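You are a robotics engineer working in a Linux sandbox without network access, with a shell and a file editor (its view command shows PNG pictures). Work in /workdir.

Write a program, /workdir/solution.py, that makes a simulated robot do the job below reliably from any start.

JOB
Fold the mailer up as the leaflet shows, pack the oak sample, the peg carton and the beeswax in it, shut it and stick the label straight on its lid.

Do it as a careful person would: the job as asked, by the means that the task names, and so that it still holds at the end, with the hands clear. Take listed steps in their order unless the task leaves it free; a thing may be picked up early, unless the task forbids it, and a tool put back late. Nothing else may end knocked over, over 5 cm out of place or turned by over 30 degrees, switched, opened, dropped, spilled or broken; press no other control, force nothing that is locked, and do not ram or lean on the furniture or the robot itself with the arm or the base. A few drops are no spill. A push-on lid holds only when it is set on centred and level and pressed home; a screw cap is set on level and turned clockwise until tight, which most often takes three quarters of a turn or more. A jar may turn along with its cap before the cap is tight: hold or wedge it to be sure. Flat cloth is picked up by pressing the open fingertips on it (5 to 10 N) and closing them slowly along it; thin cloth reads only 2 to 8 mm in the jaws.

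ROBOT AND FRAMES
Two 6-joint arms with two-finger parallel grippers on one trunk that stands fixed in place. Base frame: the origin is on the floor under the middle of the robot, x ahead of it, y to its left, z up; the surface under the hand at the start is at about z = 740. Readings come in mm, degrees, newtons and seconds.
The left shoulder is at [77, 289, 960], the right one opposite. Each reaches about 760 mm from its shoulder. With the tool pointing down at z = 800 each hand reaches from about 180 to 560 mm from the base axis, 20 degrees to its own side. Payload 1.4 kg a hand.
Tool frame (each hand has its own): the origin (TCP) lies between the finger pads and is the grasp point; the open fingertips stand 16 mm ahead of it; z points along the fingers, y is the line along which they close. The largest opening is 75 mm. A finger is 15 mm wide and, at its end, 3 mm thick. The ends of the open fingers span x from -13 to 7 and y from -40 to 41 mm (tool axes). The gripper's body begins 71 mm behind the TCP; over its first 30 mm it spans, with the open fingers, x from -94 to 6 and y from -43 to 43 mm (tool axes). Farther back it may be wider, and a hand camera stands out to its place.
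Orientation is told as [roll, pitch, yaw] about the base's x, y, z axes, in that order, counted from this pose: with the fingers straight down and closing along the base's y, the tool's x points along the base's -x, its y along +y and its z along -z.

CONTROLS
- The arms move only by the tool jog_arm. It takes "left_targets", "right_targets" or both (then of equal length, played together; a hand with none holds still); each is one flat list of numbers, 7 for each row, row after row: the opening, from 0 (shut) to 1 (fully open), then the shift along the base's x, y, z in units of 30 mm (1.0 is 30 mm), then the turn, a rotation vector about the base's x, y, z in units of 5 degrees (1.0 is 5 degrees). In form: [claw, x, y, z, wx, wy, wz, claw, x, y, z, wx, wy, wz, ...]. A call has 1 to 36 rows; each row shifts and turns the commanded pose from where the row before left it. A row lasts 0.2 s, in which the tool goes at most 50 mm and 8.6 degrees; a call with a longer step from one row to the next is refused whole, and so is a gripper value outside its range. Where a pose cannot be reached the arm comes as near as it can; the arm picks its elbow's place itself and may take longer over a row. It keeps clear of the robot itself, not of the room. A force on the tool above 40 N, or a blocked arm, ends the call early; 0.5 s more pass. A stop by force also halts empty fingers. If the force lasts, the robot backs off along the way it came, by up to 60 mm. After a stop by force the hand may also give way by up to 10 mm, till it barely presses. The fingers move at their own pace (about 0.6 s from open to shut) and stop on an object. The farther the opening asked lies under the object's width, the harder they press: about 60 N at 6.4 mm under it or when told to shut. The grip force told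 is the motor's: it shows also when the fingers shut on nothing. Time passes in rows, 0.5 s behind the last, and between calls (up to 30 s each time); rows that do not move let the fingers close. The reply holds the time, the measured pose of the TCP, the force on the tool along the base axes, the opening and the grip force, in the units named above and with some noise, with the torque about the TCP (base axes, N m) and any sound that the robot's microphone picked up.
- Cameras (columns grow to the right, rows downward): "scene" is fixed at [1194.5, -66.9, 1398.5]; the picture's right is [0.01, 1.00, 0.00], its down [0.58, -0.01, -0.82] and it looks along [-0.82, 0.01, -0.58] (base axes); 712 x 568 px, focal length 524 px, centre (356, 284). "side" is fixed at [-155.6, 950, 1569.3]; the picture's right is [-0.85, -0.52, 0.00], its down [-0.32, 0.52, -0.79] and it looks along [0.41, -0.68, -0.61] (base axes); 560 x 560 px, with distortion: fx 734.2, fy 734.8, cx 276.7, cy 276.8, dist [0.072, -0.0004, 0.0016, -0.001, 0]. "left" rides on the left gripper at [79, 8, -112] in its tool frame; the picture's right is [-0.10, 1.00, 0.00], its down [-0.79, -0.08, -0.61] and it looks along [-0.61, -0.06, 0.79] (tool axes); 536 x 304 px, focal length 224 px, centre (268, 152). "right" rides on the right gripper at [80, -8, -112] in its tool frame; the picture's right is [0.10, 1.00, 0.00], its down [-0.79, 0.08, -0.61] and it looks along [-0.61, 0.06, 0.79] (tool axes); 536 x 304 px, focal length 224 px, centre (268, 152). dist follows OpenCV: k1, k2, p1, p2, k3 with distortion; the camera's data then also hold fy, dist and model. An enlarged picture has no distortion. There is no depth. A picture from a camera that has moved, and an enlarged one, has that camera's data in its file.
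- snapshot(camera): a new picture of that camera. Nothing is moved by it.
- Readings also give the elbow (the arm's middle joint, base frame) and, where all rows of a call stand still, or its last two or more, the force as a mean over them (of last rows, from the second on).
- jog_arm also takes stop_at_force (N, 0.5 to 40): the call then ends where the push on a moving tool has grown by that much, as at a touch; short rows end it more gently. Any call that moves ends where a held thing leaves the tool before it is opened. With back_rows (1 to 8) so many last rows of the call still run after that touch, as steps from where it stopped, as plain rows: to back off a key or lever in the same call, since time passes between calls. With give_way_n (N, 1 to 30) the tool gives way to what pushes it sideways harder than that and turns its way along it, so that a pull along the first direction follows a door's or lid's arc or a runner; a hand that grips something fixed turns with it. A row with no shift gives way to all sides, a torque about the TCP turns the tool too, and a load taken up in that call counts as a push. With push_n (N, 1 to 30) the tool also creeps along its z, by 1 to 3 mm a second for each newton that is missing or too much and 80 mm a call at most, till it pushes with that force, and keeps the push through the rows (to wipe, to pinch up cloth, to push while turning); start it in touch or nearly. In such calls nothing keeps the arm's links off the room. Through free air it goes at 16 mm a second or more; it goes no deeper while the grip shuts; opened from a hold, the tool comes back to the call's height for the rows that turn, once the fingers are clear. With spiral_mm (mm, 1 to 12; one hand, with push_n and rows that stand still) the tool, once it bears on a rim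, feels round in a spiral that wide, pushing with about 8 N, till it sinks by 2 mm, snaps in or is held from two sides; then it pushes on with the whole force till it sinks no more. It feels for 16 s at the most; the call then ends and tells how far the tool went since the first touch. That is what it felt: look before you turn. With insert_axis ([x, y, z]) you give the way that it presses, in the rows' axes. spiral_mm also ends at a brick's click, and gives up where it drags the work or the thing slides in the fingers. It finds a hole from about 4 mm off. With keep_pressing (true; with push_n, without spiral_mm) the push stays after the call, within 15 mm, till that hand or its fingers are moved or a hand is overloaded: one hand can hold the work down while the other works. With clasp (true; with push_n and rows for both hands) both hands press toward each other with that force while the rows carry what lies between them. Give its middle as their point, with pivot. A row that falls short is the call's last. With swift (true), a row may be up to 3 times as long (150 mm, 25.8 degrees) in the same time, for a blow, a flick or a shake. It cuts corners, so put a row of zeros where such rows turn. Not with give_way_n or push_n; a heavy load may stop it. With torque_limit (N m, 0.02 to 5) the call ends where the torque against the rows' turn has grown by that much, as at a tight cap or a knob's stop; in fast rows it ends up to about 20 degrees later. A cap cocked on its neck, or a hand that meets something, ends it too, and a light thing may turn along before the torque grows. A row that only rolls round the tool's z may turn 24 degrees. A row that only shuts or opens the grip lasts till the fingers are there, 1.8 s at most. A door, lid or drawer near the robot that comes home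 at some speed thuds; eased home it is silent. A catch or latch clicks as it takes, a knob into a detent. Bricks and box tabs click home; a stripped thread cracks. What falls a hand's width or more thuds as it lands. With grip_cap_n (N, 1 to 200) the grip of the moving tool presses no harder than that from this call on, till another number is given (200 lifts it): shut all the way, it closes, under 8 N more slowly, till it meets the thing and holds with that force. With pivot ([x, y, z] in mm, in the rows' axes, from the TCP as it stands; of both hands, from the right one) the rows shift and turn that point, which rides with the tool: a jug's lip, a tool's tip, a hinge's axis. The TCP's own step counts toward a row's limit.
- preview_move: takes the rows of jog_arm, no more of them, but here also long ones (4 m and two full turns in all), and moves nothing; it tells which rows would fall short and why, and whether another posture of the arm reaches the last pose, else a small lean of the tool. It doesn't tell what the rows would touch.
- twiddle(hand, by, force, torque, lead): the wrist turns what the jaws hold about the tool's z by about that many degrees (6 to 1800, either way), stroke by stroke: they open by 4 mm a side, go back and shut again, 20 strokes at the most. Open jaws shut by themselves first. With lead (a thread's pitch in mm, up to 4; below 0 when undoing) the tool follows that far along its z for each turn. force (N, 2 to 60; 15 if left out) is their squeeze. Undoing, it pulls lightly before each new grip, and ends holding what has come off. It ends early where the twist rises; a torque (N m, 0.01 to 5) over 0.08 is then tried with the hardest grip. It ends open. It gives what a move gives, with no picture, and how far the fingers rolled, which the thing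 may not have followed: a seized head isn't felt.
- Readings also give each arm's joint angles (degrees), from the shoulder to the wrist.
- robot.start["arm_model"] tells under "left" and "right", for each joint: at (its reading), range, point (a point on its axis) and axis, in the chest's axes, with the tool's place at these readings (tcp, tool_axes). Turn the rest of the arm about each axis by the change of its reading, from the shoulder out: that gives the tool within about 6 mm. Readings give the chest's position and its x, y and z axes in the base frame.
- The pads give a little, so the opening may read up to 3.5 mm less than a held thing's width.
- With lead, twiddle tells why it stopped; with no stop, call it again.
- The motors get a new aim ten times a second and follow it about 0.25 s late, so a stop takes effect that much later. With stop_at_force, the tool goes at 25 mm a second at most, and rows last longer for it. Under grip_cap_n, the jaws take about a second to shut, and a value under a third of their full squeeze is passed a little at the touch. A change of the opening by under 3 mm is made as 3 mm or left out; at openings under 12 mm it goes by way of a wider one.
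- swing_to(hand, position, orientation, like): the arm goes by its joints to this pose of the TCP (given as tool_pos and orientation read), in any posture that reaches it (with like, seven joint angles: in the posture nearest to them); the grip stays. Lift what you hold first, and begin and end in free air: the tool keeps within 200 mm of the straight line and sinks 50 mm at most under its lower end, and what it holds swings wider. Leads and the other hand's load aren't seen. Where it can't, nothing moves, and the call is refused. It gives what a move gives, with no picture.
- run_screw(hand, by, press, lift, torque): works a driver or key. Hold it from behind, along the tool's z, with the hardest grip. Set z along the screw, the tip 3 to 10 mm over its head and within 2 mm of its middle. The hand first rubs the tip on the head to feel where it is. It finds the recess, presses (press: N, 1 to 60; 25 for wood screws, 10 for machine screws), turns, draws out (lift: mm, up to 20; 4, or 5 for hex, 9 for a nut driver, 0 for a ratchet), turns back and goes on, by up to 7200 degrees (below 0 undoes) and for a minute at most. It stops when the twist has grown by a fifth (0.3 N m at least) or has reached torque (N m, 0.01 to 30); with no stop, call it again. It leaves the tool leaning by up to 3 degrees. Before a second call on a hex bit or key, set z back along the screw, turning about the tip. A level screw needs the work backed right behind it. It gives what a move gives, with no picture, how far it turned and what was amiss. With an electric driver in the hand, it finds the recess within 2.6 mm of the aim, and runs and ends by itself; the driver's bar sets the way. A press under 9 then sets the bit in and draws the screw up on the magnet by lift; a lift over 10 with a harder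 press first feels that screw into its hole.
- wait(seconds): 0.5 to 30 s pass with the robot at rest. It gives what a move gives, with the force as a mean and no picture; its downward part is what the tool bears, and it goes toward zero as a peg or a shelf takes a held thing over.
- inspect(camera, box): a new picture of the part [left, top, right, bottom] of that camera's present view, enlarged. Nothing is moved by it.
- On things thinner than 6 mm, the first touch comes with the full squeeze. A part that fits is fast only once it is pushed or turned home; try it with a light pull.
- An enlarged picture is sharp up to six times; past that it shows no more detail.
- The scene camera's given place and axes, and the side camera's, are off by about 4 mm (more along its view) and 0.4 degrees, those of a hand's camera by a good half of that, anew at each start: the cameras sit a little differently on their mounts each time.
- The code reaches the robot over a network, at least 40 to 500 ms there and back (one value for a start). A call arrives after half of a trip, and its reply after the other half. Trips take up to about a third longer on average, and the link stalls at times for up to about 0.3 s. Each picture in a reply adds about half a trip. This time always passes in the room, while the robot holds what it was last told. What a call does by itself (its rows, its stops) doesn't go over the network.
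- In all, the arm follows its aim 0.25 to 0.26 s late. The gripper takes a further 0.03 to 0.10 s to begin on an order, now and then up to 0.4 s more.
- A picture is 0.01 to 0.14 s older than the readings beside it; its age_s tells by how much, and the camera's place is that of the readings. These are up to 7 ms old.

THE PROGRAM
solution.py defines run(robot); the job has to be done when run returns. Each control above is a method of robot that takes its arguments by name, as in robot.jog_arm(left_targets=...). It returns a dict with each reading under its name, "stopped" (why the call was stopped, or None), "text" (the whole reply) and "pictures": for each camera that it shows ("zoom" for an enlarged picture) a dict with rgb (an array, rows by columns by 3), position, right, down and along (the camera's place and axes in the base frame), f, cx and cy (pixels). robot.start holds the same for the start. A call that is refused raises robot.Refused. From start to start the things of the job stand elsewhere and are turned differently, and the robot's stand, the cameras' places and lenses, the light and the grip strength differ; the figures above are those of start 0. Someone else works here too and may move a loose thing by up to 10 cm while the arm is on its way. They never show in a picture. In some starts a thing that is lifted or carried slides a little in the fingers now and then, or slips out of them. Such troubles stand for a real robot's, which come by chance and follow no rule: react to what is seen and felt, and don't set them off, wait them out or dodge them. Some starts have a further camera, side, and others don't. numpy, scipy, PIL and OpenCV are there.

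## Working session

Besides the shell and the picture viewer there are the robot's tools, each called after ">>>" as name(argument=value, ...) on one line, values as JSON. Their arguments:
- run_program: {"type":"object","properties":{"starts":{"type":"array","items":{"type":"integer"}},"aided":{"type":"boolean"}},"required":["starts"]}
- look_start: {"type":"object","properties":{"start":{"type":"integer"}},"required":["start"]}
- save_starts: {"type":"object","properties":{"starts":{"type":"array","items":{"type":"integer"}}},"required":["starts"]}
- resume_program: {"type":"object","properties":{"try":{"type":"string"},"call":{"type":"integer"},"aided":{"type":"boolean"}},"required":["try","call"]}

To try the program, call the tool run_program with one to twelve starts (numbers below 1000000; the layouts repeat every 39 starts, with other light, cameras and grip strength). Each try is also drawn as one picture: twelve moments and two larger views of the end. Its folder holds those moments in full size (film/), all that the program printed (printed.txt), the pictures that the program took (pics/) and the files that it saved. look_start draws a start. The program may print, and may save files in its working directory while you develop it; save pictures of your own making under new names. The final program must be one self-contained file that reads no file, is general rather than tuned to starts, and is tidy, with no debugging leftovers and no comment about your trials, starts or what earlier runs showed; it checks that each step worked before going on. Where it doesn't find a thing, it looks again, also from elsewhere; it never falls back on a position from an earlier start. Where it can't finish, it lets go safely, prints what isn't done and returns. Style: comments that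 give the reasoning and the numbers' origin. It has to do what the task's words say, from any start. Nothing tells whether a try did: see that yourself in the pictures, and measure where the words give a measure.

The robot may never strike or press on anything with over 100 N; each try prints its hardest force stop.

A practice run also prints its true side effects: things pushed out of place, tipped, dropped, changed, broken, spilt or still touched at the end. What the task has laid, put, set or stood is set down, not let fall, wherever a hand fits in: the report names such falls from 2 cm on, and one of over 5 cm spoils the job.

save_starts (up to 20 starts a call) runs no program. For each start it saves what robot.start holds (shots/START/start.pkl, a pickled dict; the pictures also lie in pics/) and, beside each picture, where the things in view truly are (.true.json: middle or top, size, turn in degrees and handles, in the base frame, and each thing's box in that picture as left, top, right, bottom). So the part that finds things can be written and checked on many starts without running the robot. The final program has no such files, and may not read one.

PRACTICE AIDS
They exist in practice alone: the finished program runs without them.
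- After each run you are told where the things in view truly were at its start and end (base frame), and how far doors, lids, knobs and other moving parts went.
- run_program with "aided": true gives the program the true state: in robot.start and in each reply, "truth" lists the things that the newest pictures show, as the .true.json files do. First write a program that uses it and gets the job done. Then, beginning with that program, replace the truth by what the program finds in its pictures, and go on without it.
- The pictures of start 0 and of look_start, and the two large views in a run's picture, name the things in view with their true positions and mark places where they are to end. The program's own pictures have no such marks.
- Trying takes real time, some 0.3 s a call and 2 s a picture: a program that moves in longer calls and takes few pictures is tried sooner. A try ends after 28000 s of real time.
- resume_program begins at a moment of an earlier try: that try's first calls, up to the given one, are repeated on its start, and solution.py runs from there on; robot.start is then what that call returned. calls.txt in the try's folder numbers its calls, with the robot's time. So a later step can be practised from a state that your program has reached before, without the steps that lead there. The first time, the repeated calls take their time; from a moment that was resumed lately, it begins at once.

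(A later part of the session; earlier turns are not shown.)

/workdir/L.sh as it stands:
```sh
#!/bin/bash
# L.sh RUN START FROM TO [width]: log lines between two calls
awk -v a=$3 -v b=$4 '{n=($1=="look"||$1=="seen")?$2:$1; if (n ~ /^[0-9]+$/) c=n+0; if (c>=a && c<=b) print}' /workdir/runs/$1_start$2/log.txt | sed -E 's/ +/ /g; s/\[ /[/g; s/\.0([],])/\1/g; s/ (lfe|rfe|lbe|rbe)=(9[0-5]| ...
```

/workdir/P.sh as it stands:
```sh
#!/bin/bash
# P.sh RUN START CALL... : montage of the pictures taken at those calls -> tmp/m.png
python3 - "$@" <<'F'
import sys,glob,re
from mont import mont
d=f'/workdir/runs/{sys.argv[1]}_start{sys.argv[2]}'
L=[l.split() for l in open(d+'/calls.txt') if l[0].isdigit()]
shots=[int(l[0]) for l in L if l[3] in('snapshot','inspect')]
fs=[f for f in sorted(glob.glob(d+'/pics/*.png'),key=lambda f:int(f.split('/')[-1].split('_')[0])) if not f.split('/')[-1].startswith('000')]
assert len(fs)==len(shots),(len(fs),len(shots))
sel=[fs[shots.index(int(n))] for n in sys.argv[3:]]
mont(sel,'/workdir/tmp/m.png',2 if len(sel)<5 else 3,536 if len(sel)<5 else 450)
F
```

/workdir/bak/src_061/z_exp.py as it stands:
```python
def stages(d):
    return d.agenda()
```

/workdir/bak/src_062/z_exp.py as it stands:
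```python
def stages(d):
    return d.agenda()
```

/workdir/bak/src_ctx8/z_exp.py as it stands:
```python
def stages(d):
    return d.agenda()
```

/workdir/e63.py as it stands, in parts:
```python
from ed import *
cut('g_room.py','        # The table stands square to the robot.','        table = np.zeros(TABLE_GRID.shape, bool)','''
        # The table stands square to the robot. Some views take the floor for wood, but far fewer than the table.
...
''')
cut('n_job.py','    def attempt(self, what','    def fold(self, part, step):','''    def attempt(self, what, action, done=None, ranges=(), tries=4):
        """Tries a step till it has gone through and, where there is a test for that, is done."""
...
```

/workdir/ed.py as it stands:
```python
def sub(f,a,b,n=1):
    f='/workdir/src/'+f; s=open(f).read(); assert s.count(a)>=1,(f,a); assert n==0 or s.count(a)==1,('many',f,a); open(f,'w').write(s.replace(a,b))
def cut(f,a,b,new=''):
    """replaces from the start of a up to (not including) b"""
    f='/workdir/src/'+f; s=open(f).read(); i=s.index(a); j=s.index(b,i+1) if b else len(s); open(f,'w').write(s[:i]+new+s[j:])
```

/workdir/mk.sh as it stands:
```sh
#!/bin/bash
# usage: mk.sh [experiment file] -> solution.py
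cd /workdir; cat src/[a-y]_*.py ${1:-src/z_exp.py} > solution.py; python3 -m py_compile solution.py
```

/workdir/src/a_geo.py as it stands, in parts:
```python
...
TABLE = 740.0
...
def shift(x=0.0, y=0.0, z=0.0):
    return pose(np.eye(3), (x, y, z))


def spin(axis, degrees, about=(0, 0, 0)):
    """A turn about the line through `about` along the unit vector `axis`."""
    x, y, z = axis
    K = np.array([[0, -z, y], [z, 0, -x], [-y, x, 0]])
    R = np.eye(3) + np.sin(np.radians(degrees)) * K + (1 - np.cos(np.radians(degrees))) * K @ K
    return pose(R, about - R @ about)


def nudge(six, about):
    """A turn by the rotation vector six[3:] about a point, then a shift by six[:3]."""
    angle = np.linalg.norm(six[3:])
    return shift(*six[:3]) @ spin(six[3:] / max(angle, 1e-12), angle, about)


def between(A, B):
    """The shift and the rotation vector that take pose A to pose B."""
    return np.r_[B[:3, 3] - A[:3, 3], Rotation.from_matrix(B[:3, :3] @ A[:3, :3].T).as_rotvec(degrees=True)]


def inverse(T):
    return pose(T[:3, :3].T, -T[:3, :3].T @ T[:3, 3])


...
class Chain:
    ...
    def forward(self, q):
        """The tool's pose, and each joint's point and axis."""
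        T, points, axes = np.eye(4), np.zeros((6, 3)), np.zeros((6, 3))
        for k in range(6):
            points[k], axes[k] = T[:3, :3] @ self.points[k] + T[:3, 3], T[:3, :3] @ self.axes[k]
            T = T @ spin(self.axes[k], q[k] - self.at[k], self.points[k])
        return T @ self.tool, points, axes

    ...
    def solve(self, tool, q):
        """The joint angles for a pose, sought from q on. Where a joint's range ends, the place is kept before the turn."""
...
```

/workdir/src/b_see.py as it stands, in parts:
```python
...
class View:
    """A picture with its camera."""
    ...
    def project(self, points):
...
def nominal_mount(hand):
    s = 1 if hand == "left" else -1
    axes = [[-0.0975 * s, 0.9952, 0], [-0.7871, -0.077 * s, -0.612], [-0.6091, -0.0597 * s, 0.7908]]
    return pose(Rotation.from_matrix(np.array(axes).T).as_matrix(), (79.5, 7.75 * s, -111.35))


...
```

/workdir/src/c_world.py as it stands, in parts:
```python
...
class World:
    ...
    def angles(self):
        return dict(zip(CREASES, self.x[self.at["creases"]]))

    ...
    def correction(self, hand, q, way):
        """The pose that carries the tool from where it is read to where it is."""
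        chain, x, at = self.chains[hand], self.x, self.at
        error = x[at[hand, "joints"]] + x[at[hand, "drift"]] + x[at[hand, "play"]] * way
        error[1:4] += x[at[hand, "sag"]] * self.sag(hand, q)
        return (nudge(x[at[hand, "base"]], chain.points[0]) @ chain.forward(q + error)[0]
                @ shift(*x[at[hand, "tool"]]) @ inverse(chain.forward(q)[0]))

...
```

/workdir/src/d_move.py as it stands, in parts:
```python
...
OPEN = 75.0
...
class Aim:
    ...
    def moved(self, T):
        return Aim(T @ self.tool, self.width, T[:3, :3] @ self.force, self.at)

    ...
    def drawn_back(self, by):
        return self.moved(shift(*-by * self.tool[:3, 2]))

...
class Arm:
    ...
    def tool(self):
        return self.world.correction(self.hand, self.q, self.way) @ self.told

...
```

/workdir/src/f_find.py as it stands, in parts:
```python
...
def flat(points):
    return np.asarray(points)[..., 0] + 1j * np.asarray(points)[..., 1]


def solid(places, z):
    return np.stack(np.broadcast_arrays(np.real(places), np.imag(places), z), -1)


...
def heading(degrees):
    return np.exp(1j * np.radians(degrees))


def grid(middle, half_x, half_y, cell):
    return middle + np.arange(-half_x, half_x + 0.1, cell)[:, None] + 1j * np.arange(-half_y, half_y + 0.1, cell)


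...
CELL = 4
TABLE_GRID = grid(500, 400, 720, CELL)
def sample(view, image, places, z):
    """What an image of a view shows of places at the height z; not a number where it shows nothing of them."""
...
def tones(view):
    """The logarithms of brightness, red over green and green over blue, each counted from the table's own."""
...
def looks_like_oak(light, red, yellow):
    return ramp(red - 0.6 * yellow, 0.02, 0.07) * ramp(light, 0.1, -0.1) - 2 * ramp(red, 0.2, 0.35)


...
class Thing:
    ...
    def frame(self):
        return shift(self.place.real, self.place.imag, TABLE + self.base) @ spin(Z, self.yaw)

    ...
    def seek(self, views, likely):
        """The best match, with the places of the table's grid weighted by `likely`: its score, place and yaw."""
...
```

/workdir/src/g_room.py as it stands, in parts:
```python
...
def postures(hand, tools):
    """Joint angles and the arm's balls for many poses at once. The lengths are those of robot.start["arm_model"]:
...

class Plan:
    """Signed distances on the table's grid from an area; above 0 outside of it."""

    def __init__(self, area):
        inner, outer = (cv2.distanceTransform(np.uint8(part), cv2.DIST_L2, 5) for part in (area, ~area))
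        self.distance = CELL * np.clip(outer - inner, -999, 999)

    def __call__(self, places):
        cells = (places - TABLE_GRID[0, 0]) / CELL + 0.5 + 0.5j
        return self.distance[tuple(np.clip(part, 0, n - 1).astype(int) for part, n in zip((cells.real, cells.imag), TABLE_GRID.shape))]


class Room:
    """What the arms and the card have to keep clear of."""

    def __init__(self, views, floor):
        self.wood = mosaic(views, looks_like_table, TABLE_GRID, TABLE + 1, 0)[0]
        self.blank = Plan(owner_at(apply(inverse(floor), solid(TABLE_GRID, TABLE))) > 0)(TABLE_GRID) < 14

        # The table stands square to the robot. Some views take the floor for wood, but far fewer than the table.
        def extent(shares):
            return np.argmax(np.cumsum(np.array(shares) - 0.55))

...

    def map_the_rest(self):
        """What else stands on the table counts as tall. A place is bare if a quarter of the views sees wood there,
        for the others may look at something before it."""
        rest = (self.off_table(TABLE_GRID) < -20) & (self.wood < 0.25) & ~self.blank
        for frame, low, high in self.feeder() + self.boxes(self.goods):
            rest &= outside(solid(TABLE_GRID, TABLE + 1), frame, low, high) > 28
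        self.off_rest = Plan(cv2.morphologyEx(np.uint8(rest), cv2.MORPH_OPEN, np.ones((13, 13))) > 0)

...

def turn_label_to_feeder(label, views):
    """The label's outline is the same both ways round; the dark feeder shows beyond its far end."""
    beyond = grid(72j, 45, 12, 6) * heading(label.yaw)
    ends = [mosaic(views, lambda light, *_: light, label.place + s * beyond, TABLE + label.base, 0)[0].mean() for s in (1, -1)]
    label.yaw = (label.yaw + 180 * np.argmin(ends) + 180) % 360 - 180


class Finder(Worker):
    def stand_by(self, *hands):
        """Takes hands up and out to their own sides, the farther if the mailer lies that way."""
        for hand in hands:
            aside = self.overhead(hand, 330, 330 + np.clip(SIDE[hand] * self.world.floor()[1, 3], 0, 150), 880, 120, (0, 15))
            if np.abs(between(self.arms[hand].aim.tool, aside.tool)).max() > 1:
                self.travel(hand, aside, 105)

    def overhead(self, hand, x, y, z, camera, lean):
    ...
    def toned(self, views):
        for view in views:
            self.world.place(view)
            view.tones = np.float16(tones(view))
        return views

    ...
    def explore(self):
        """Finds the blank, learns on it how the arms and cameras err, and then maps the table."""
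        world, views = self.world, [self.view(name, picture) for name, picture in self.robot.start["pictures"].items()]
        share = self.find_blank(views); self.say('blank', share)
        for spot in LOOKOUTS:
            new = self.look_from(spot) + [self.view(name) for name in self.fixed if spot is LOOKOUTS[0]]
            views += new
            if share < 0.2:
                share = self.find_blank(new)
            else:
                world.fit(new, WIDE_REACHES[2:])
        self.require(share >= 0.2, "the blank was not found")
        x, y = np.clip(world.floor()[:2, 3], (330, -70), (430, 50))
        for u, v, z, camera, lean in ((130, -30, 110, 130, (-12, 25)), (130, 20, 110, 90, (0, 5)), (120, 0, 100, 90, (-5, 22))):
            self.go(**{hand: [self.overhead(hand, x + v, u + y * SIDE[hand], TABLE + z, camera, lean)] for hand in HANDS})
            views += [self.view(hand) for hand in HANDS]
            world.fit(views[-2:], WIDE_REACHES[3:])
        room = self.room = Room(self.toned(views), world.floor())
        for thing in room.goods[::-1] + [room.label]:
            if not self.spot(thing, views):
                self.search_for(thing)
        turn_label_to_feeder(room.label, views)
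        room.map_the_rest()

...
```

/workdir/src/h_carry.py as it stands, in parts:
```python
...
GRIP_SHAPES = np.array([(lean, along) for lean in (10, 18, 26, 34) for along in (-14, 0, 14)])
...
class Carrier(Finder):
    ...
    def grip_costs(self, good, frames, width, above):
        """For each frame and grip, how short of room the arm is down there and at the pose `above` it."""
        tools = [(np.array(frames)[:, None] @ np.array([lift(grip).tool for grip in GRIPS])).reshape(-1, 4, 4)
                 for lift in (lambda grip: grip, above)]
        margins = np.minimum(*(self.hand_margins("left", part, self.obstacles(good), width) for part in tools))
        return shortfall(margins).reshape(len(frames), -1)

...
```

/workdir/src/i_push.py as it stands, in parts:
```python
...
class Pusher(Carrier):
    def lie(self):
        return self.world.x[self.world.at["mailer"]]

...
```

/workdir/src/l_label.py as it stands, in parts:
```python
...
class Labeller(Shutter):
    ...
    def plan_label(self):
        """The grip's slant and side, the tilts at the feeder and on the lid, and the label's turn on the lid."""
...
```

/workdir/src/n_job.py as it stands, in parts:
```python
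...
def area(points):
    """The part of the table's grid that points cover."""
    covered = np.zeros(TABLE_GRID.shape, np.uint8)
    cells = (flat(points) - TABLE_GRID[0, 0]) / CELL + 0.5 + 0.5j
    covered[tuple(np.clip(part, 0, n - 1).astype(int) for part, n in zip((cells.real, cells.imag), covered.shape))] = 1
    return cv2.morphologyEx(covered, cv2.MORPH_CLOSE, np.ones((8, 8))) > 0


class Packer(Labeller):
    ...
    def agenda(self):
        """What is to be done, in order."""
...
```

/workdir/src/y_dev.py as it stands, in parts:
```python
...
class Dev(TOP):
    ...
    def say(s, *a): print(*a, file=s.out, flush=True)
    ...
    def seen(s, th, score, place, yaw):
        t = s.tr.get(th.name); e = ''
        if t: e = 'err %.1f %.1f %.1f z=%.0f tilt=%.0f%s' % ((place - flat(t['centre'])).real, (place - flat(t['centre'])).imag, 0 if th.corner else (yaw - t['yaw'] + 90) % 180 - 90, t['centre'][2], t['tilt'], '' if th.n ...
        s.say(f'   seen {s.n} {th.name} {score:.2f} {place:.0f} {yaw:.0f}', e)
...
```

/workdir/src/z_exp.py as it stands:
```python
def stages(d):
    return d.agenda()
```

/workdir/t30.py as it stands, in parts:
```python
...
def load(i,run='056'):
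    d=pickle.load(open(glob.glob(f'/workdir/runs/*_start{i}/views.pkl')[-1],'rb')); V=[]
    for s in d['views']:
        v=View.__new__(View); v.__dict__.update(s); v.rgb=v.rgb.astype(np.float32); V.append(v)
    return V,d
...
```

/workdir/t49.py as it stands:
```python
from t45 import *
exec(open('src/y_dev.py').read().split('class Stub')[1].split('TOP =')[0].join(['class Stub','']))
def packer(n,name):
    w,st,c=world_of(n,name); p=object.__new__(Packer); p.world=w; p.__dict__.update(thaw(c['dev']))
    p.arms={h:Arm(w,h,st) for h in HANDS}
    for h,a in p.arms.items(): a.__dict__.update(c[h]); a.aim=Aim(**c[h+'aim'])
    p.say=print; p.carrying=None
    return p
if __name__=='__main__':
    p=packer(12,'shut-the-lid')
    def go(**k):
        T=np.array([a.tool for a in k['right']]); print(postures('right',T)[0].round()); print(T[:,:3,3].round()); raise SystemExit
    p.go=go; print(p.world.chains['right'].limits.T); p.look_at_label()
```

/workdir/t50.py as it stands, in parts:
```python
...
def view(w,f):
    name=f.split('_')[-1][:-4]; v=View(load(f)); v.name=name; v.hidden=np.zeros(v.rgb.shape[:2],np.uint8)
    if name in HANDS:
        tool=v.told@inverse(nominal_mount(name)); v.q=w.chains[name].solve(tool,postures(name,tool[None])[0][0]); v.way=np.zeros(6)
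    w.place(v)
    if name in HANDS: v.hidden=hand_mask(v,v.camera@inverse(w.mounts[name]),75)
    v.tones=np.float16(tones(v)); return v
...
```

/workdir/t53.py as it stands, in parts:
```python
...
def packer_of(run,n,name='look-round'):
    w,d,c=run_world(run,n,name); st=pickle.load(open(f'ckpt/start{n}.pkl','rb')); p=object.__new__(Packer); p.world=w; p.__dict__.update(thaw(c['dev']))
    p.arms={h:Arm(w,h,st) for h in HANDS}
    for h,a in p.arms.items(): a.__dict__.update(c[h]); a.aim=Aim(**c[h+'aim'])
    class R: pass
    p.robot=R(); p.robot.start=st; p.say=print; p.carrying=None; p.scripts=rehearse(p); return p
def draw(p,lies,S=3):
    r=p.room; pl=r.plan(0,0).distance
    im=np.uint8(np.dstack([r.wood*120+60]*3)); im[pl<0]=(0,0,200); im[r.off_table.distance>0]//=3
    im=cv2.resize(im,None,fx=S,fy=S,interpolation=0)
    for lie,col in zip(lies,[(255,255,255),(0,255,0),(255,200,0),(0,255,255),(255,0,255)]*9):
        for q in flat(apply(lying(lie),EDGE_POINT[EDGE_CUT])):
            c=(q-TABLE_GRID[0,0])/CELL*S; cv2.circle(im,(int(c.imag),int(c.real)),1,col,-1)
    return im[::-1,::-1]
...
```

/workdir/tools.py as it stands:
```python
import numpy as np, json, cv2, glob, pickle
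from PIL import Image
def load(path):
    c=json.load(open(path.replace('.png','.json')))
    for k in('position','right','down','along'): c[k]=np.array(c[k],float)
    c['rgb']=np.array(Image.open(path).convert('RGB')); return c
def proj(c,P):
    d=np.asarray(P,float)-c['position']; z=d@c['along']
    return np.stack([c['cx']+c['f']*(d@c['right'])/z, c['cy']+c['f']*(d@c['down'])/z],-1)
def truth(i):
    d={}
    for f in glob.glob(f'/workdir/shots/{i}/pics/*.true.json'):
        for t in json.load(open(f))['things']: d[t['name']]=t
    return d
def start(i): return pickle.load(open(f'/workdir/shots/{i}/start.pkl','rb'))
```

```bash
cd /workdir && python3 - <<'F'
from ed import *
cut('g_room.py','def turn_label_to_feeder','class Finder','')
sub('g_room.py','        turn_label_to_feeder(room.label, views)\n','        room.turn_label_to_feeder()\n')
sub('g_room.py','''    def map_the_rest(self):''','''    def turn_label_to_feeder(self):
        """The label's outline is the same both ways round; beyond its far end the feeder hides the table."""
        beyond = grid(62j, 45, 24, 4) * heading(self.label.yaw)
        ends = [np.maximum(self.wood, self.blank)[cells(self.label.place + s * beyond)].mean() for s in (1, -1)]
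        self.label.yaw = (self.label.yaw + 180 * np.argmin(ends) + 180) % 360 - 180

    def map_the_rest(self):''')
sub('g_room.py','''class Plan:''','''def cells(places):
    """The indices of places on the table's grid."""
    cell = (places - TABLE_GRID[0, 0]) / CELL + 0.5 + 0.5j
    return tuple(np.clip(part, 0, n - 1).astype(int) for part, n in zip((cell.real, cell.imag), TABLE_GRID.shape))


class Plan:''')
cut('g_room.py','        cells = (places - TABLE_GRID[0, 0]) / CELL + 0.5 + 0.5j\n        return self.distance','\n\nclass Room','        return self.distance[cells(places)]\n')
cut('n_job.py','    cells = (flat(points)','    return cv2.morph','    covered[cells(flat(points))] = 1\n')
F
./mk.sh; cat > t61.py <<'F'
from t53 import *
np.set_printoptions(precision=2,suppress=True,linewidth=200)
for n in (17,22):
    p=packer_of('062',n,'shut-the-lid' if n==22 else 'bring-the-box'); p.room.turn_label_to_feeder(); p.room.map_the_rest()
    L=p.room.label; print(L.place,L.yaw,p.lie()); p.plan_label()
p=packer_of('062',17,'bring-the-box'); p.room.turn_label_to_feeder(); p.room.map_the_rest()
g=p.room.goods[0]; print(g.name,g.place,g.yaw, p.world.angles())
floor=p.world.floor()
turns=np.array([spin(Z,t) for t in (0,180)])
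print(GRIP_SHAPES.T)
print('take',p.grip_costs(g,g.frame()@turns,OPEN,lambda grip:grip.drawn_back(100)))
for z in (3,19,35): print('put',p.grip_costs(g,[floor@shift(z=z)@spin(Z,180)],g.size[1]+7,lambda grip:grip.moved(shift(z=80))))
cv2.imwrite('tmp/m.png',draw(p,[p.lie()]))
F
python3 t61.py; ./L.sh 062 17 430 470 200 | grep -v look | head -20
```

```text
(576.810006894485-282.43414363745455j) -119.30501606042645 [389.99   7.35 -90.64]
label plan (np.float64(0.008), np.float64(0.0), -1, np.int64(55), np.int64(45), 0)
(596.264408630006-354.2074362431297j) -127.03373244932243 [391.98  -2.22 -84.99]
label plan (np.float64(0.008), np.float64(0.0), -1, np.int64(55), np.int64(45), 0)
oak sample (659.9437672991934+307.72181974132786j) -10.472103803503956 {'front': np.float64(89.25738720363495), 'back': np.float64(89.24391433180487), 'lid': np.float64(-29.06302345132061), 'tuck': np.float64(-0.06436770764808789), 'right front ear': np.float64(92.47491543179395), 'right back ear': np.float64(93.0685591723455), 'right outer': np.float64(89.84980095995074), 'right top': np.float64(89.99063147386981), 'right inner': np.float64(89.9976053063939), 'right wing': np.float64(0.10737724453730264), 'left front ear': np.float64(91.49625690297044), 'left back ear': np.float64(93.23200951808383), 'left outer': np.float64(89.99210889982417), 'left top': np.float64(89.99358604267809), 'left inner': np.float64(89.9987771241142), 'left wing': np.float64(0.09549843716400383)}
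[[ 10  10  10  18  18  18  26  26  26  34  34  34]
 [-14   0  14 -14   0  14 -14   0  14 -14   0  14]]
take [[ 3185.81  4305.41  5626.34  7958.56  9833.92 11955.75 15075.04 17821.54 20861.49 24485.54 28197.39 32250.4 ]
 [ 2537.23  1706.63  1054.45   746.06   354.33   111.38    34.82     0.       0.       0.       0.       0.  ]]
put [[0.   0.   0.   0.03 0.03 0.03 0.11 0.11 0.11 1.9  0.61 0.61]]
put [[0. 0. 0. 0. 0. 0. 0. 0. 0. 0. 0. 0.]]
put [[0. 0. 0. 0. 0. 0. 0. 0. 0. 0. 0. 0.]]
 seen 435 oak sample 0.74 667+308j 171 err 10.2 -5.0 0.1 z=748 tilt=0
 seen 437 oak sample 0.53 615+314j 174 err -41.7 0.7 2.7 z=748 tilt=0
 seen 439 oak sample 0.48 764+303j 170 err 107.3 -10.3 -1.1 z=748 tilt=0
TROUBLE pack no finger fits behind the oak sample
TROUBLE pack no finger fits behind the oak sample
TROUBLE pack no finger fits behind the oak sample
TROUBLE pack no finger fits behind the oak sample
FAILED pack 0 could not pack
END 470 773.7 cpu 31 wall 1188 MB 219
```

```bash
cd /workdir && ./P.sh 062 17 435 437 439; cat src/f_find.py | sed -n 1,157p
```

```text
# ---------------------------------------------------------------- finding things

SIDE = {"left": 1, "right": -1}
WIDE_REACHES = (30, 30, 20, 20, 12, 8, 5, 3, 2, 2)


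def flat(points):
    return np.asarray(points)[..., 0] + 1j * np.asarray(points)[..., 1]


def solid(places, z):
    return np.stack(np.broadcast_arrays(np.real(places), np.imag(places), z), -1)


def bearing(z):
    return np.degrees(np.angle(z))


def heading(degrees):
    return np.exp(1j * np.radians(degrees))


def grid(middle, half_x, half_y, cell):
    return middle + np.arange(-half_x, half_x + 0.1, cell)[:, None] + 1j * np.arange(-half_y, half_y + 0.1, cell)


def ramp(x, zero, one):
    return np.clip((x - zero) / (one - zero), 0, 1)


CELL = 4
TABLE_GRID = grid(500, 400, 720, CELL)


def sample(view, image, places, z):
    """What an image of a view shows of places at the height z; not a number where it shows nothing of them."""
    points = solid(places, z)
    pixels = view.project(points)
    pixels[view.depth(points) < 30] = -9
    values = pick(image, pixels)
    values[pick(np.float32(view.hidden), pixels) > 0] = np.nan
    return values


def tones(view):
    """The logarithms of brightness, red over green and green over blue, each counted from the table's own."""
    red, green, blue = np.log(cv2.GaussianBlur(view.rgb, (0, 0), 0.7) + 3).transpose(2, 0, 1)
    image = np.dstack([green, red - green, green - blue])
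    seen = sample(view, image, grid(450, 200, 500, 10), TABLE).reshape(-1, 3)
    wood = seen[(np.abs(seen[:, 1] - 0.22) < 0.17) & (seen[:, 2] > 0.12) & (seen[:, 1] + seen[:, 2] > 0.25)]
    return (image - (np.median(wood, 0) if len(wood) > 30 else np.nan)).transpose(2, 0, 1)


def mosaic(views, looks, places, z, sharpness=2):
    """The mean of a look over all views, at places; near and steep views count most. Returns their number, too."""
    total, weights, count = 0, 1e-9, 0
    for view in views:
        values = sample(view, np.float32(looks(*np.float32(view.tones))), places, z)
        rise = view.camera[2, 3] - z
        weight = (view.f[0] * rise / (np.abs(places - flat(view.camera[:3, 3])) ** 2 + rise ** 2)) ** sharpness
        seen = np.isfinite(values)
        total, weights, count = total + np.nan_to_num(values) * weight, weights + weight * seen, count + seen
    return np.float32(total / weights), count


# Sheen takes redness and yellowness from the table in the ratio 0.6, so red - 0.6 yellow is a hue.
def looks_like_table(light, red, yellow):
    return ramp(np.abs(red), 0.08, 0.05) * ramp(np.abs(yellow), 0.13, 0.08) * ramp(light, -1.1, -0.8)


def looks_unlike_card(light, red, yellow):
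    return ramp(red + yellow, -0.7, -0.4)


def looks_like_paper(light, red, yellow):
    return ramp(light, -0.7, -0.2) * ramp(yellow, -0.06, -0.14) * ramp(red + yellow, -0.9, -0.7)


def looks_like_oak(light, red, yellow):
    return ramp(red - 0.6 * yellow, 0.02, 0.07) * ramp(light, 0.1, -0.1) - 2 * ramp(red, 0.2, 0.35)


def looks_like_carton(light, red, yellow):
    return ramp(red, 0.2, 0.35) * 1.3 + 0.7 * looks_like_paper(light, red, yellow)


def looks_like_wax(light, red, yellow):
    return ramp(red - 0.6 * yellow, -0.06, -0.18) * ramp(yellow, -0.3, -0.18)


def looks_like_label(light, red, yellow):
    return 0.7 * looks_like_paper(light, red, yellow) + 0.5 * ramp(light, -1.2, -0.3)


class Thing:
    """Something with a known outline: its size, its corners' radius and its look, and where it was last found."""

    def __init__(self, name, size, corner, looks, base=0.0):
        self.name, self.size, self.corner, self.looks = name, np.array(size), corner, looks
        self.place, self.yaw, self.base = None, 0.0, base

    def frame(self):
        return shift(self.place.real, self.place.imag, TABLE + self.base) @ spin(Z, self.yaw)

    def beyond(self, places, place, yaw):
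        """How far outside of the outline places are."""
        local = (places - place) / heading(yaw)
        x, y = np.abs(local.real) - self.size[0] / 2 + self.corner, np.abs(local.imag) - self.size[1] / 2 + self.corner
        return np.hypot(np.maximum(x, 0), np.maximum(y, 0)) + np.minimum(np.maximum(x, y), 0) - self.corner

    def pattern(self, places, place, yaw, blur):
        """Weights that give 1 for a look that is 1 inside of the outline and 0 round it."""
        beyond = self.beyond(places, place, yaw)
        weights = -beyond * np.exp(-(beyond / blur) ** 2 / 2)
        return np.float32(np.where(beyond < 0, weights / weights[beyond < 0].sum(), -weights / weights[beyond >= 0].sum()))

    def seek(self, views, likely):
        """The best match, with the places of the table's grid weighted by `likely`: its score, place and yaw."""
        level = TABLE + self.base + self.size[2] / 2
        image = mosaic(views, self.looks, TABLE_GRID, level, 1)[0]
        found = []
        for yaw in range(0, 180 if self.corner < 20 else 1, 9):
            scores = cv2.filter2D(image, -1, self.pattern(grid(0, 76, 76, CELL), 0, yaw, 8)) * likely
            found.append((scores.max(), yaw, TABLE_GRID.flat[scores.argmax()]))
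        score, yaw, place = max(found, key=lambda match: match[0])
        places = grid(place, 80, 80, 1.25)
        image = mosaic(views, self.looks, places, level)[0]
        x, y, yaw = minimize(lambda p: -np.sum(image * self.pattern(places, p[0] + 1j * p[1], p[2], 5 if self.size[2] else 2.5)),
                             (place.real, place.imag, yaw), method="Nelder-Mead", options=dict(
                                 initial_simplex=np.r_[np.zeros((1, 3)), 3 * np.eye(3)] + (place.real, place.imag, yaw),
                                 xatol=0.1, fatol=1e-3)).x
        return score, x + 1j * y, yaw


def seek_blank(views):
    """Slides and turns the flat blank's outline over the blue that the views show. Returns its share, x, y and yaw."""
    places = grid(400, 552, 648, 6)
    red, _, blue = np.moveaxis([sample(view, view.rgb, places, TABLE + CARD) for view in views], -1, 0)
    votes = np.float32(np.tanh((blue > 1.45 * red + 3).sum(0) - (red > 1.2 * blue + 3).sum(0)))
    found = []
    for yaw in range(-180, 180, 4):
        inside = np.float32(owner_at(solid(grid(0, 342, 342, 6) / heading(yaw), 0)) > 0)
        pattern = 2 * inside - cv2.dilate(inside, np.ones((9, 9)))
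        _, top, _, (j, i) = cv2.minMaxLoc(cv2.matchTemplate(votes, pattern, cv2.TM_CCORR))
        found.append((top / np.abs(pattern).sum(), places[i + 57, j + 57].real, places[i + 57, j + 57].imag, yaw))
    return max(found)


def the_goods():
    return [Thing("oak sample", (95, 52, 16), 0, looks_like_oak), Thing("peg carton", (85, 50, 16), 0, looks_like_carton),
            Thing("beeswax", (54, 54, 17), 27, looks_like_wax)]


def the_label():
    return Thing("label", (76, 100, 0), 0, looks_like_label, 75)
```

View /workdir/tmp/m.png

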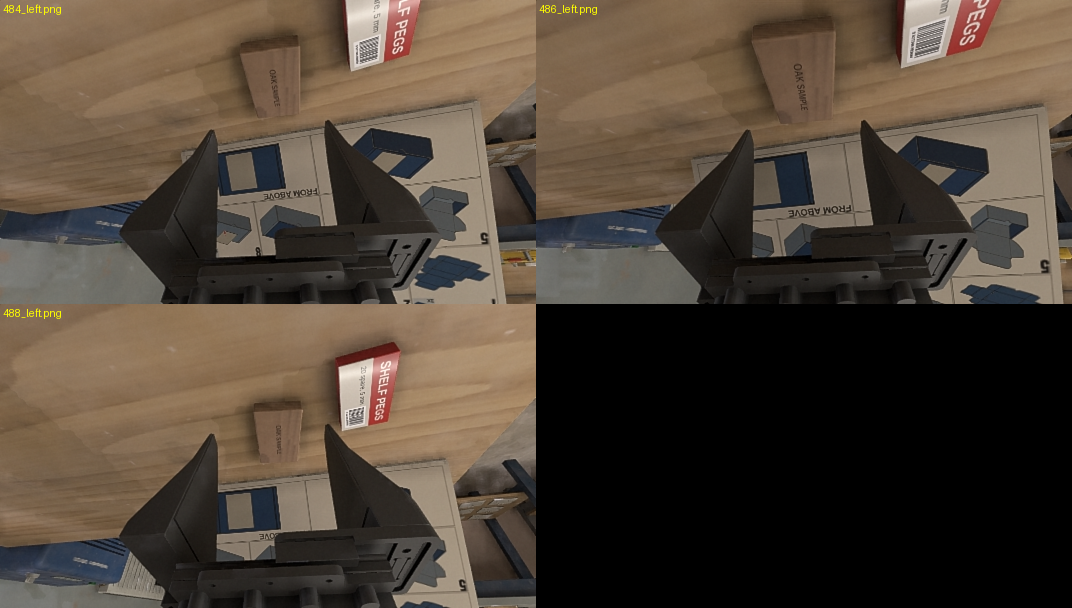

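```bash
cd /workdir && cat t50.py; cat > t62.py <<'F'
from t53 import *
from t50 import *
p=packer_of('062',17,'bring-the-box'); 
import json
out=[]
for f in ('484','486','488'):
    pic=json.load(open(f'runs/062_start17/pics/{f}_left.json')); pic['rgb']=cv2.imread(f'runs/062_start17/pics/{f}_left.png')[...,::-1]
    v=View(pic); v.hidden=np.zeros(v.rgb.shape[:2],np.uint8); v.camera=v.told if hasattr(v,'told') else v.camera
    T=tones(v); red,green,blue=np.log(cv2.GaussianBlur(v.rgb,(0,0),.7)+3).transpose(2,0,1); im=np.dstack([green,red-green,green-blue])
    print('ref',(im[0,0]-T[:,0,0]).round(3),'table',im[60,150].round(3),im[100,400].round(3),'oak',im[110 if f=='488' else 60,280].round(3),'leaflet',im[200,440].round(3))
    out.append(np.uint8(np.clip(looks_like_oak(*T),0,1)*255))
cv2.imwrite('tmp/m.png',np.hstack(out))
F
python3 t62.py
```

```text
from t45 import *
from tools import load
import os
def run_world(run,n,name='look-round'):
    d=f'/workdir/runs/{run}_start{n}'; t0=os.path.getmtime(d+'/log.txt')
    f=min(glob.glob(f'ckpt/{n}_{name}_*.pkl'),key=lambda f:(os.path.getmtime(f)>t0+5,abs(os.path.getmtime(f)-t0)))
    c=pickle.load(open(f,'rb')); w=World(pickle.load(open(f'ckpt/start{n}.pkl','rb'))); w.__dict__.update(c['world']); return w,d,c
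def pics(d):
    shots=[int(l.split()[0]) for l in open(d+'/calls.txt') if l[0].isdigit() and l.split()[3] in('snapshot','inspect')]
    fs=sorted(glob.glob(d+'/pics/*.png'),key=lambda f:int(f.split('/')[-1].split('_')[0]))
    z=[f for f in fs if f.split('/')[-1].startswith('000')]
    return [(0,f) for f in z]+list(zip(shots,fs[len(z):]))
def view(w,f):
    name=f.split('_')[-1][:-4]; v=View(load(f)); v.name=name; v.hidden=np.zeros(v.rgb.shape[:2],np.uint8)
    if name in HANDS:
        tool=v.told@inverse(nominal_mount(name)); v.q=w.chains[name].solve(tool,postures(name,tool[None])[0][0]); v.way=np.zeros(6)
    w.place(v)
    if name in HANDS: v.hidden=hand_mask(v,v.camera@inverse(w.mounts[name]),75)
    v.tones=np.float16(tones(v)); return v
if __name__=='__main__':
  ims=[]
  for a in sys.argv[1:]:
    run,n=a.split('/'); w,d,c=run_world(run,n); vs=[view(w,f) for k,f in pics(d) if k<=26]
    room=Room(vs,w.floor()); t=room.off_table.distance<0; G=TABLE_GRID[t]
    print(a,'table x',G.real.min(),'y',G.imag.min(),G.imag.max())
    im=np.uint8(np.dstack([room.wood*255,room.wood*200+room.blank*55,t*120])); ims.append(im)
  sheet(ims[:12],4)
ref [4.65 0.17 0.23] table [4.71 0.17 0.24] [4.8  0.17 0.22] oak [4.53 0.2  0.2 ] leaflet [ 4.51 -0.07 -0.05]
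ref [4.58 0.17 0.23] table [4.54 0.19 0.27] [4.77 0.16 0.23] oak [4.46 0.2  0.19] leaflet [4.9  0.05 0.08]
ref [4.75 0.17 0.23] table [4.81 0.17 0.23] [4.89 0.16 0.22] oak [4.55 0.2  0.2 ] leaflet [5.01 0.05 0.11]
```

View /workdir/tmp/m.png

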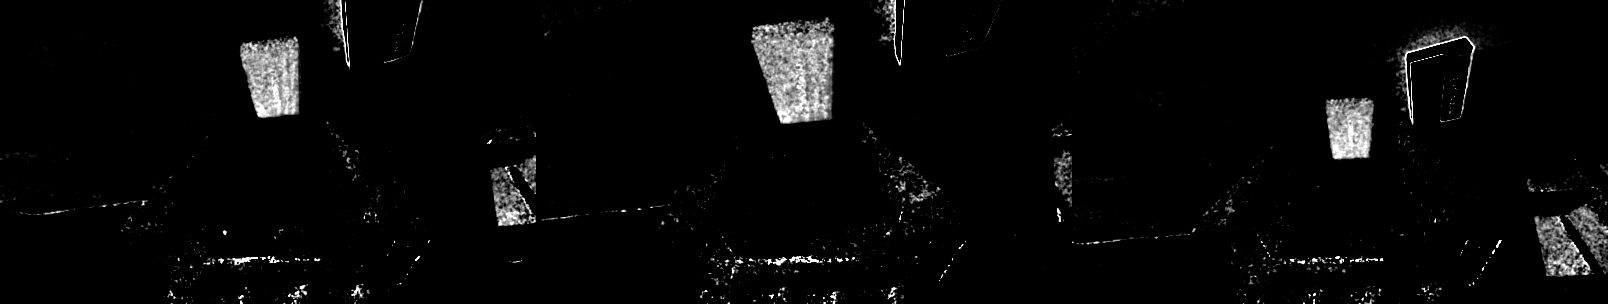

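```bash
cd /workdir && grep -n "class Chain" -A48 src/a_geo.py | cut -c1-190; grep -n "def correction" -A26 src/c_world.py | cut -c1-190; cat > t62.py <<'F'
from t53 import *
from t50 import *
np.set_printoptions(precision=1,suppress=True,linewidth=200)
p=packer_of('062',17,'bring-the-box'); w=p.world; g=p.room.goods[0]
for f in ('484','486','488'):
    v=view(w,f'runs/062_start17/pics/{f}_left.png'); tool=v.told@inverse(nominal_mount('left'))
    print(tool[:3,3],postures('left',tool[None])[0][0],v.q,'resid',between(w.chains['left'].forward(v.q)[0],tool),'corr',between(tool,w.correction('left',v.q,v.way)@tool),g.seek([v],np.abs(TABLE_GRID-g.place)<170))
F
python3 t62.py
```

```text
172:class Chain:
173-    """Kinematics of one arm, from the table in robot.start."""
174-
175-    def __init__(self, start, hand):
176-        model = start["arm_model"][hand]
177-        chest = pose(np.array(start["chest axes"], float).T, start["chest position"])
178-        self.at = np.array(model["at"])[REAL_JOINTS]
179-        # The model is a degree or two off, and the elbow is unsteady near 14 degrees, where the arm is straight.
180-        self.limits = np.array(model["range"], float)[REAL_JOINTS] + (2.5, -2.5)
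181-        self.limits[2, 0] = 22
182-        self.points = apply(chest, np.array(model["point"])[REAL_JOINTS])
183-        self.axes = np.array([unit(chest[:3, :3] @ a) for a in np.array(model["axis"])[REAL_JOINTS]])
184-        self.tool = chest @ pose(Rotation.from_matrix(np.array(model["tool_axes"]).T).as_matrix(), model["tcp"])
185-
186-    def forward(self, q):
187-        """The tool's pose, and each joint's point and axis."""
188-        T, points, axes = np.eye(4), np.zeros((6, 3)), np.zeros((6, 3))
189-        for k in range(6):
190-            points[k], axes[k] = T[:3, :3] @ self.points[k] + T[:3, 3], T[:3, :3] @ self.axes[k]
191-            T = T @ spin(self.axes[k], q[k] - self.at[k], self.points[k])
192-        return T @ self.tool, points, axes
193-
194-    def jacobian(self, q):
195-        """mm and degrees at the TCP for each degree of each joint."""
196-        tool, points, axes = self.forward(q)
197-        return np.vstack([np.radians(np.cross(axes, tool[:3, 3] - points)).T, axes.T])
198-
199-    def solve(self, tool, q):
200-        """The joint angles for a pose, sought from q on. Where a joint's range ends, the place is kept before the turn."""
201-        def newton(turn, free):
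202-            weight = np.repeat([1, turn], 3)
203-            A = J * weight[:, None] * free
204-            return np.linalg.solve(A.T @ A + 0.05 * np.eye(6), A.T @ (miss * weight))
205-
206-        for _ in range(40):
207-            miss, J = between(self.forward(q)[0], tool), self.jacobian(q)
208-            step = newton(4, True)
209-            free = np.where(step < 0, q > self.limits[:, 0], q < self.limits[:, 1])
210-            if not free.all():
211-                step = newton(1, free)
212-            q = np.clip(q + step / max(1, np.abs(step).max() / 20), *self.limits.T)
213-            if np.abs(step).max() < 0.1:
214-                break
215-        return q
62:    def correction(self, hand, q, way):
63-        """The pose that carries the tool from where it is read to where it is."""
64-        chain, x, at = self.chains[hand], self.x, self.at
65-        error = x[at[hand, "joints"]] + x[at[hand, "drift"]] + x[at[hand, "play"]] * way
66-        error[1:4] += x[at[hand, "sag"]] * self.sag(hand, q)
67-        return (nudge(x[at[hand, "base"]], chain.points[0]) @ chain.forward(q + error)[0]
68-                @ shift(*x[at[hand, "tool"]]) @ inverse(chain.forward(q)[0]))
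69-
70-    def place(self, view):
71-        """Sets the view's camera; returns a point and how the camera moves about it with each unknown."""
72-        A = np.zeros((6, len(self.x)))
73-        if view.name not in HANDS:
74-            about = view.told[:3, 3]
75-            view.camera = nudge(self.x[self.at[view.name]], about) @ view.told
76-            A[:, self.at[view.name]] = np.eye(6)
77-            return about, A
78-        hand, chain = view.name, self.chains[view.name]
79-        tool = self.correction(hand, view.q, view.way) @ view.told @ inverse(nominal_mount(hand))
80-        view.camera = tool @ self.mounts[hand]
81-        J = chain.jacobian(view.q)
82-        A[:, self.at[hand, "joints"]] = A[:, self.at[hand, "drift"]] = J
83-        A[:, self.at[hand, "sag"]] = J[:, 1:4] * self.sag(hand, view.q)
84-        A[:, self.at[hand, "play"]] = J * view.way
85-        A[:, self.at[hand, "base"]] = np.eye(6)
86-        A[:3, self.at[hand, "base"][3:]] = np.radians(np.cross(np.eye(3), tool[:3, 3] - chain.points[0])).T
87-        A[:3, self.at[hand, "tool"]] = tool[:3, :3]
88-        return tool[:3, 3], A
[606.7 317.3 845.7] [ -2.   58.8  47.7  51.7  85.8 -13.6] [ -2.   58.6  48.   51.7  85.8 -13.6] resid [-0. -0. -0.  0. -0.  0.] corr [-1.5 -0.4  5.2 -1.8 -2.9  1.7] (np.float32(0.73737955), np.complex128(666.8061395209253+310.14052789822546j), np.float64(171.33567171127606))
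[630.1 312.3 785.9] [ -1.3  78.1  22.9  59.3  86.6 -11.8] [ -1.4  77.4  24.2  58.8  86.6 -11.8] resid [-0. -0. -0.  0. -0.  0.] corr [-0.8 -0.4  4.6 -1.8 -2.8  1.8] (np.float32(0.5496479), np.complex128(614.1616023894225+313.02763081303783j), np.float64(173.74317881397488))
[584.8 320.3 866.8] [-1.8 57.4 44.8 60.3 88.7 -9.7] [-1.8 57.2 45.1 60.2 88.7 -9.7] resid [-0. -0. -0.  0. -0. -0.] corr [-1.1 -0.7  4.2 -1.7 -3.   1.8] (np.float32(0.5943644), np.complex128(765.422474219376+305.2023992270251j), np.float64(169.91945857549416))
```

```bash
cd /workdir && cat >> t62.py <<'F'
ims=[]
for f in ('484','486','488'):
    v=view(w,f'runs/062_start17/pics/{f}_left.png'); pl=grid(657+313j,200,120,1)
    im=np.nan_to_num(sample(v,v.rgb,pl,TABLE+8)).astype(np.uint8)[...,::-1].copy(); cv2.drawMarker(im,(120,200),(0,255,0)); ims.append(im)
    print(v.camera[:3,3],v.camera[:3,2],v.told[:3,3])
cv2.imwrite('tmp/m.png',np.hstack(ims)); print(p.tr['oak sample'])
F
python3 t62.py | tail -4; grep -n "^48[3-8] \|^43[3-9] " runs/062_start17/calls.txt; cat runs/062_start17/pics/486_left.json | tr -d '\n ' | cut -c1-500
```

```text
[485.8 346.2 917.9] [ 0.9 -0.2 -0.5] [495.  347.7 919.1]
[512.  338.7 862.2] [ 0.8 -0.2 -0.5] [520.7 340.2 863.6]
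[468.1 338.4 947.8] [ 0.8 -0.1 -0.5] [477.3 340.4 949.4]
{'name': 'oak sample', 'centre': [657.0, 313.0, 748.0], 'size': [95.0, 52.0, 16.0], 'yaw': -9.0, 'tilt': 0, 'foot_top_z': [740.0, 756.0]}
433:433 724.8 s jog_arm
434:434 728.4 s jog_arm
435:435 728.7 s snapshot
436:436 730.2 s jog_arm
437:437 730.4 s snapshot
438:438 732.5 s jog_arm
439:439 732.8 s snapshot
{"position":[520.7,340.2,863.6],"right":[0.2778,0.9595,0.0464],"down":[0.5054,-0.1871,0.8424],"along":[0.817,-0.2105,-0.537],"f":223.6,"cx":268.0,"cy":152.0,"age_s":0.053}
```

View /workdir/tmp/m.png

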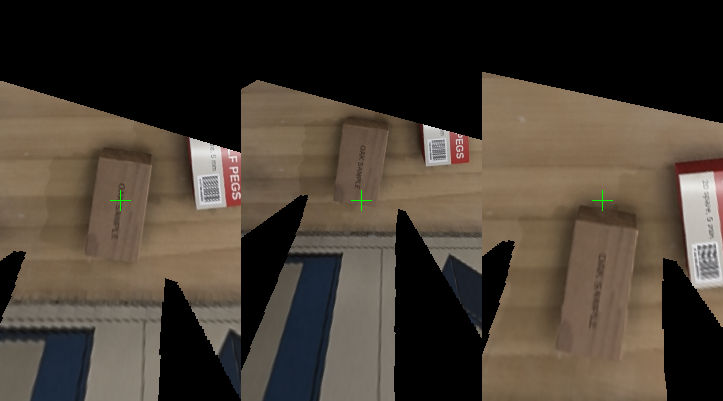

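```bash
cd /workdir && python3 - <<'F'
import cv2,numpy as np
ims=[cv2.resize(cv2.imread(f'runs/062_start17/pics/{f}_left.png')[0:200,200:450],None,fx=2,fy=2,interpolation=cv2.INTER_CUBIC) for f in ('484','486','488')]
cv2.imwrite('tmp/m.png',np.hstack(ims))
F
python3 - <<'F'
import pickle,glob
c=pickle.load(open(sorted(glob.glob('/workdir/ckpt/17_bring*'))[-1],'rb'))
print(c['dev']['tr']['peg carton'], c['dev']['tr'].get('leaflet'))
F
grep -n "moved\|someone\|Someone" runs/062_start17/printed.txt | head; ls runs/062_start17/film; for f in 484 486 488; do tr -d '\n ' < runs/062_start17/pics/${f}_left.json; echo; done
```

```text
{'name': 'peg carton', 'centre': [612.0, 409.0, 748.0], 'size': [85.0, 50.0, 16.0], 'yaw': 5.0, 'tilt': 0, 'foot_top_z': [740.0, 756.0]} None
00_0s.png
01_41s.png
02_63s.png
03_94s.png
04_134s.png
05_190s.png
06_238s.png
07_333s.png
08_458s.png
09_600s.png
10_670s.png
11_775s.png
{"position":[495.0,347.7,919.1],"right":[0.2978,0.9529,0.0579],"down":[0.4677,-0.1985,0.8613],"along":[0.8322,-0.2294,-0.5048],"f":223.6,"cx":268.0,"cy":152.0,"age_s":0.039}
{"position":[520.7,340.2,863.6],"right":[0.2778,0.9595,0.0464],"down":[0.5054,-0.1871,0.8424],"along":[0.817,-0.2105,-0.537],"f":223.6,"cx":268.0,"cy":152.0,"age_s":0.053}
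{"position":[477.3,340.4,949.4],"right":[0.2277,0.972,0.0589],"down":[0.5484,-0.1779,0.8171],"along":[0.8046,-0.1538,-0.5734],"f":223.6,"cx":268.0,"cy":152.0,"age_s":0.03}
```

View /workdir/tmp/m.png

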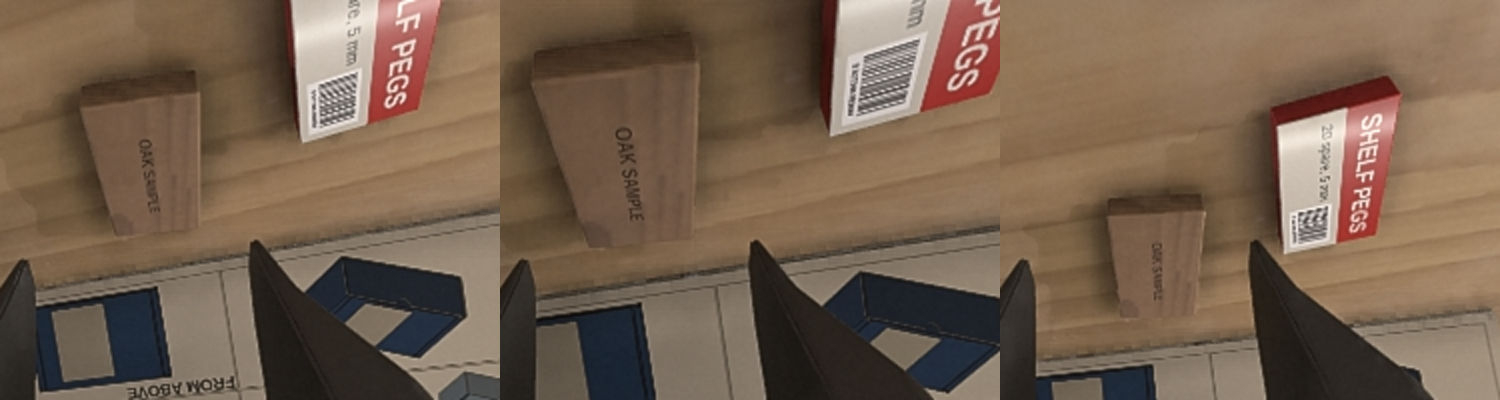

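```bash
cd /workdir && cat > t63.py <<'F'
from t53 import *
from t50 import *
np.set_printoptions(precision=1,suppress=True,linewidth=200)
p=packer_of('062',17,'bring-the-box'); w=p.world
def C(c,yaw,l,wd,s): return [solid(c+heading(yaw)*complex(a*l/2,b*wd/2),756) for a,b in s]
oak=C(657+313j,-9,95,52,[(-1,-1),(-1,1),(1,1),(1,-1)]); car=C(612+409j,5,85,50,[(1,-1),(1,1),(-1,1),(-1,-1)])
px={'484':[(80,106),(201,93),(197,229),(116,237),(303,142),(420,111)],'486':[(531,81),(699,61),(692,238),(590,249),(832,136)],'488':[(1107,214),(1205,211),(1196,315),(1120,319),(1284,253),(1376,235),(1402,93),(1277,124)]}
for k,(f,q) in enumerate(px.items()):
    v=view(w,f'runs/062_start17/pics/{f}_left.png'); q=(np.array(q,float)-(500*k,0))/2+(200,0)-.25; P=np.array((oak+car)[:len(q)])
    def cam(x): return nudge(x,v.camera[:3,3])@c0
    c0=v.camera.copy()
    def res(x): v.camera=nudge(x,c0[:3,3])@c0; return (v.project(P)-q).ravel()
    from scipy.optimize import least_squares
    r=least_squares(res,np.zeros(6)); print(f,r.x,np.abs(r.fun).max())
F
python3 t63.py
```

```text
484 [-0.9  2.3  1.1 -0.4  0.3 -0.2] 1.3221483117009143
486 [10.2  7.  16.  -0.4 -3.6 -0.6] 1.1550337484343913
488 [-15.8   2.2 -12.2  -0.6   5.5  -0.4] 0.4670820315063793
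```

```bash
cd /workdir && cat > e65.py <<'F'
def stages(d):
    look=d.look_for
    def look_for(good):
        a=d.arms['left']; d.say('jog told',a.told[:3,3],a.q,'cmd',a.command[:3,3],a.chain.solve(a.command,a.q),d.last['left_joint angles'])
        for k in range(4):
            v=d.view('left'); d.say('  t',d.clock,(v.told@inverse(nominal_mount('left')))[:3,3]); s=good.seek(d.toned([v]),np.abs(TABLE_GRID-good.place)<170); d.seen(good,*s)
        return look(good)
    d.look_for=look_for
    ag=d.agenda(); return [x for x in ag if x[0] in('bring the box','pack 0')]
F
./mk.sh e65.py
```

```text
(no output)
```

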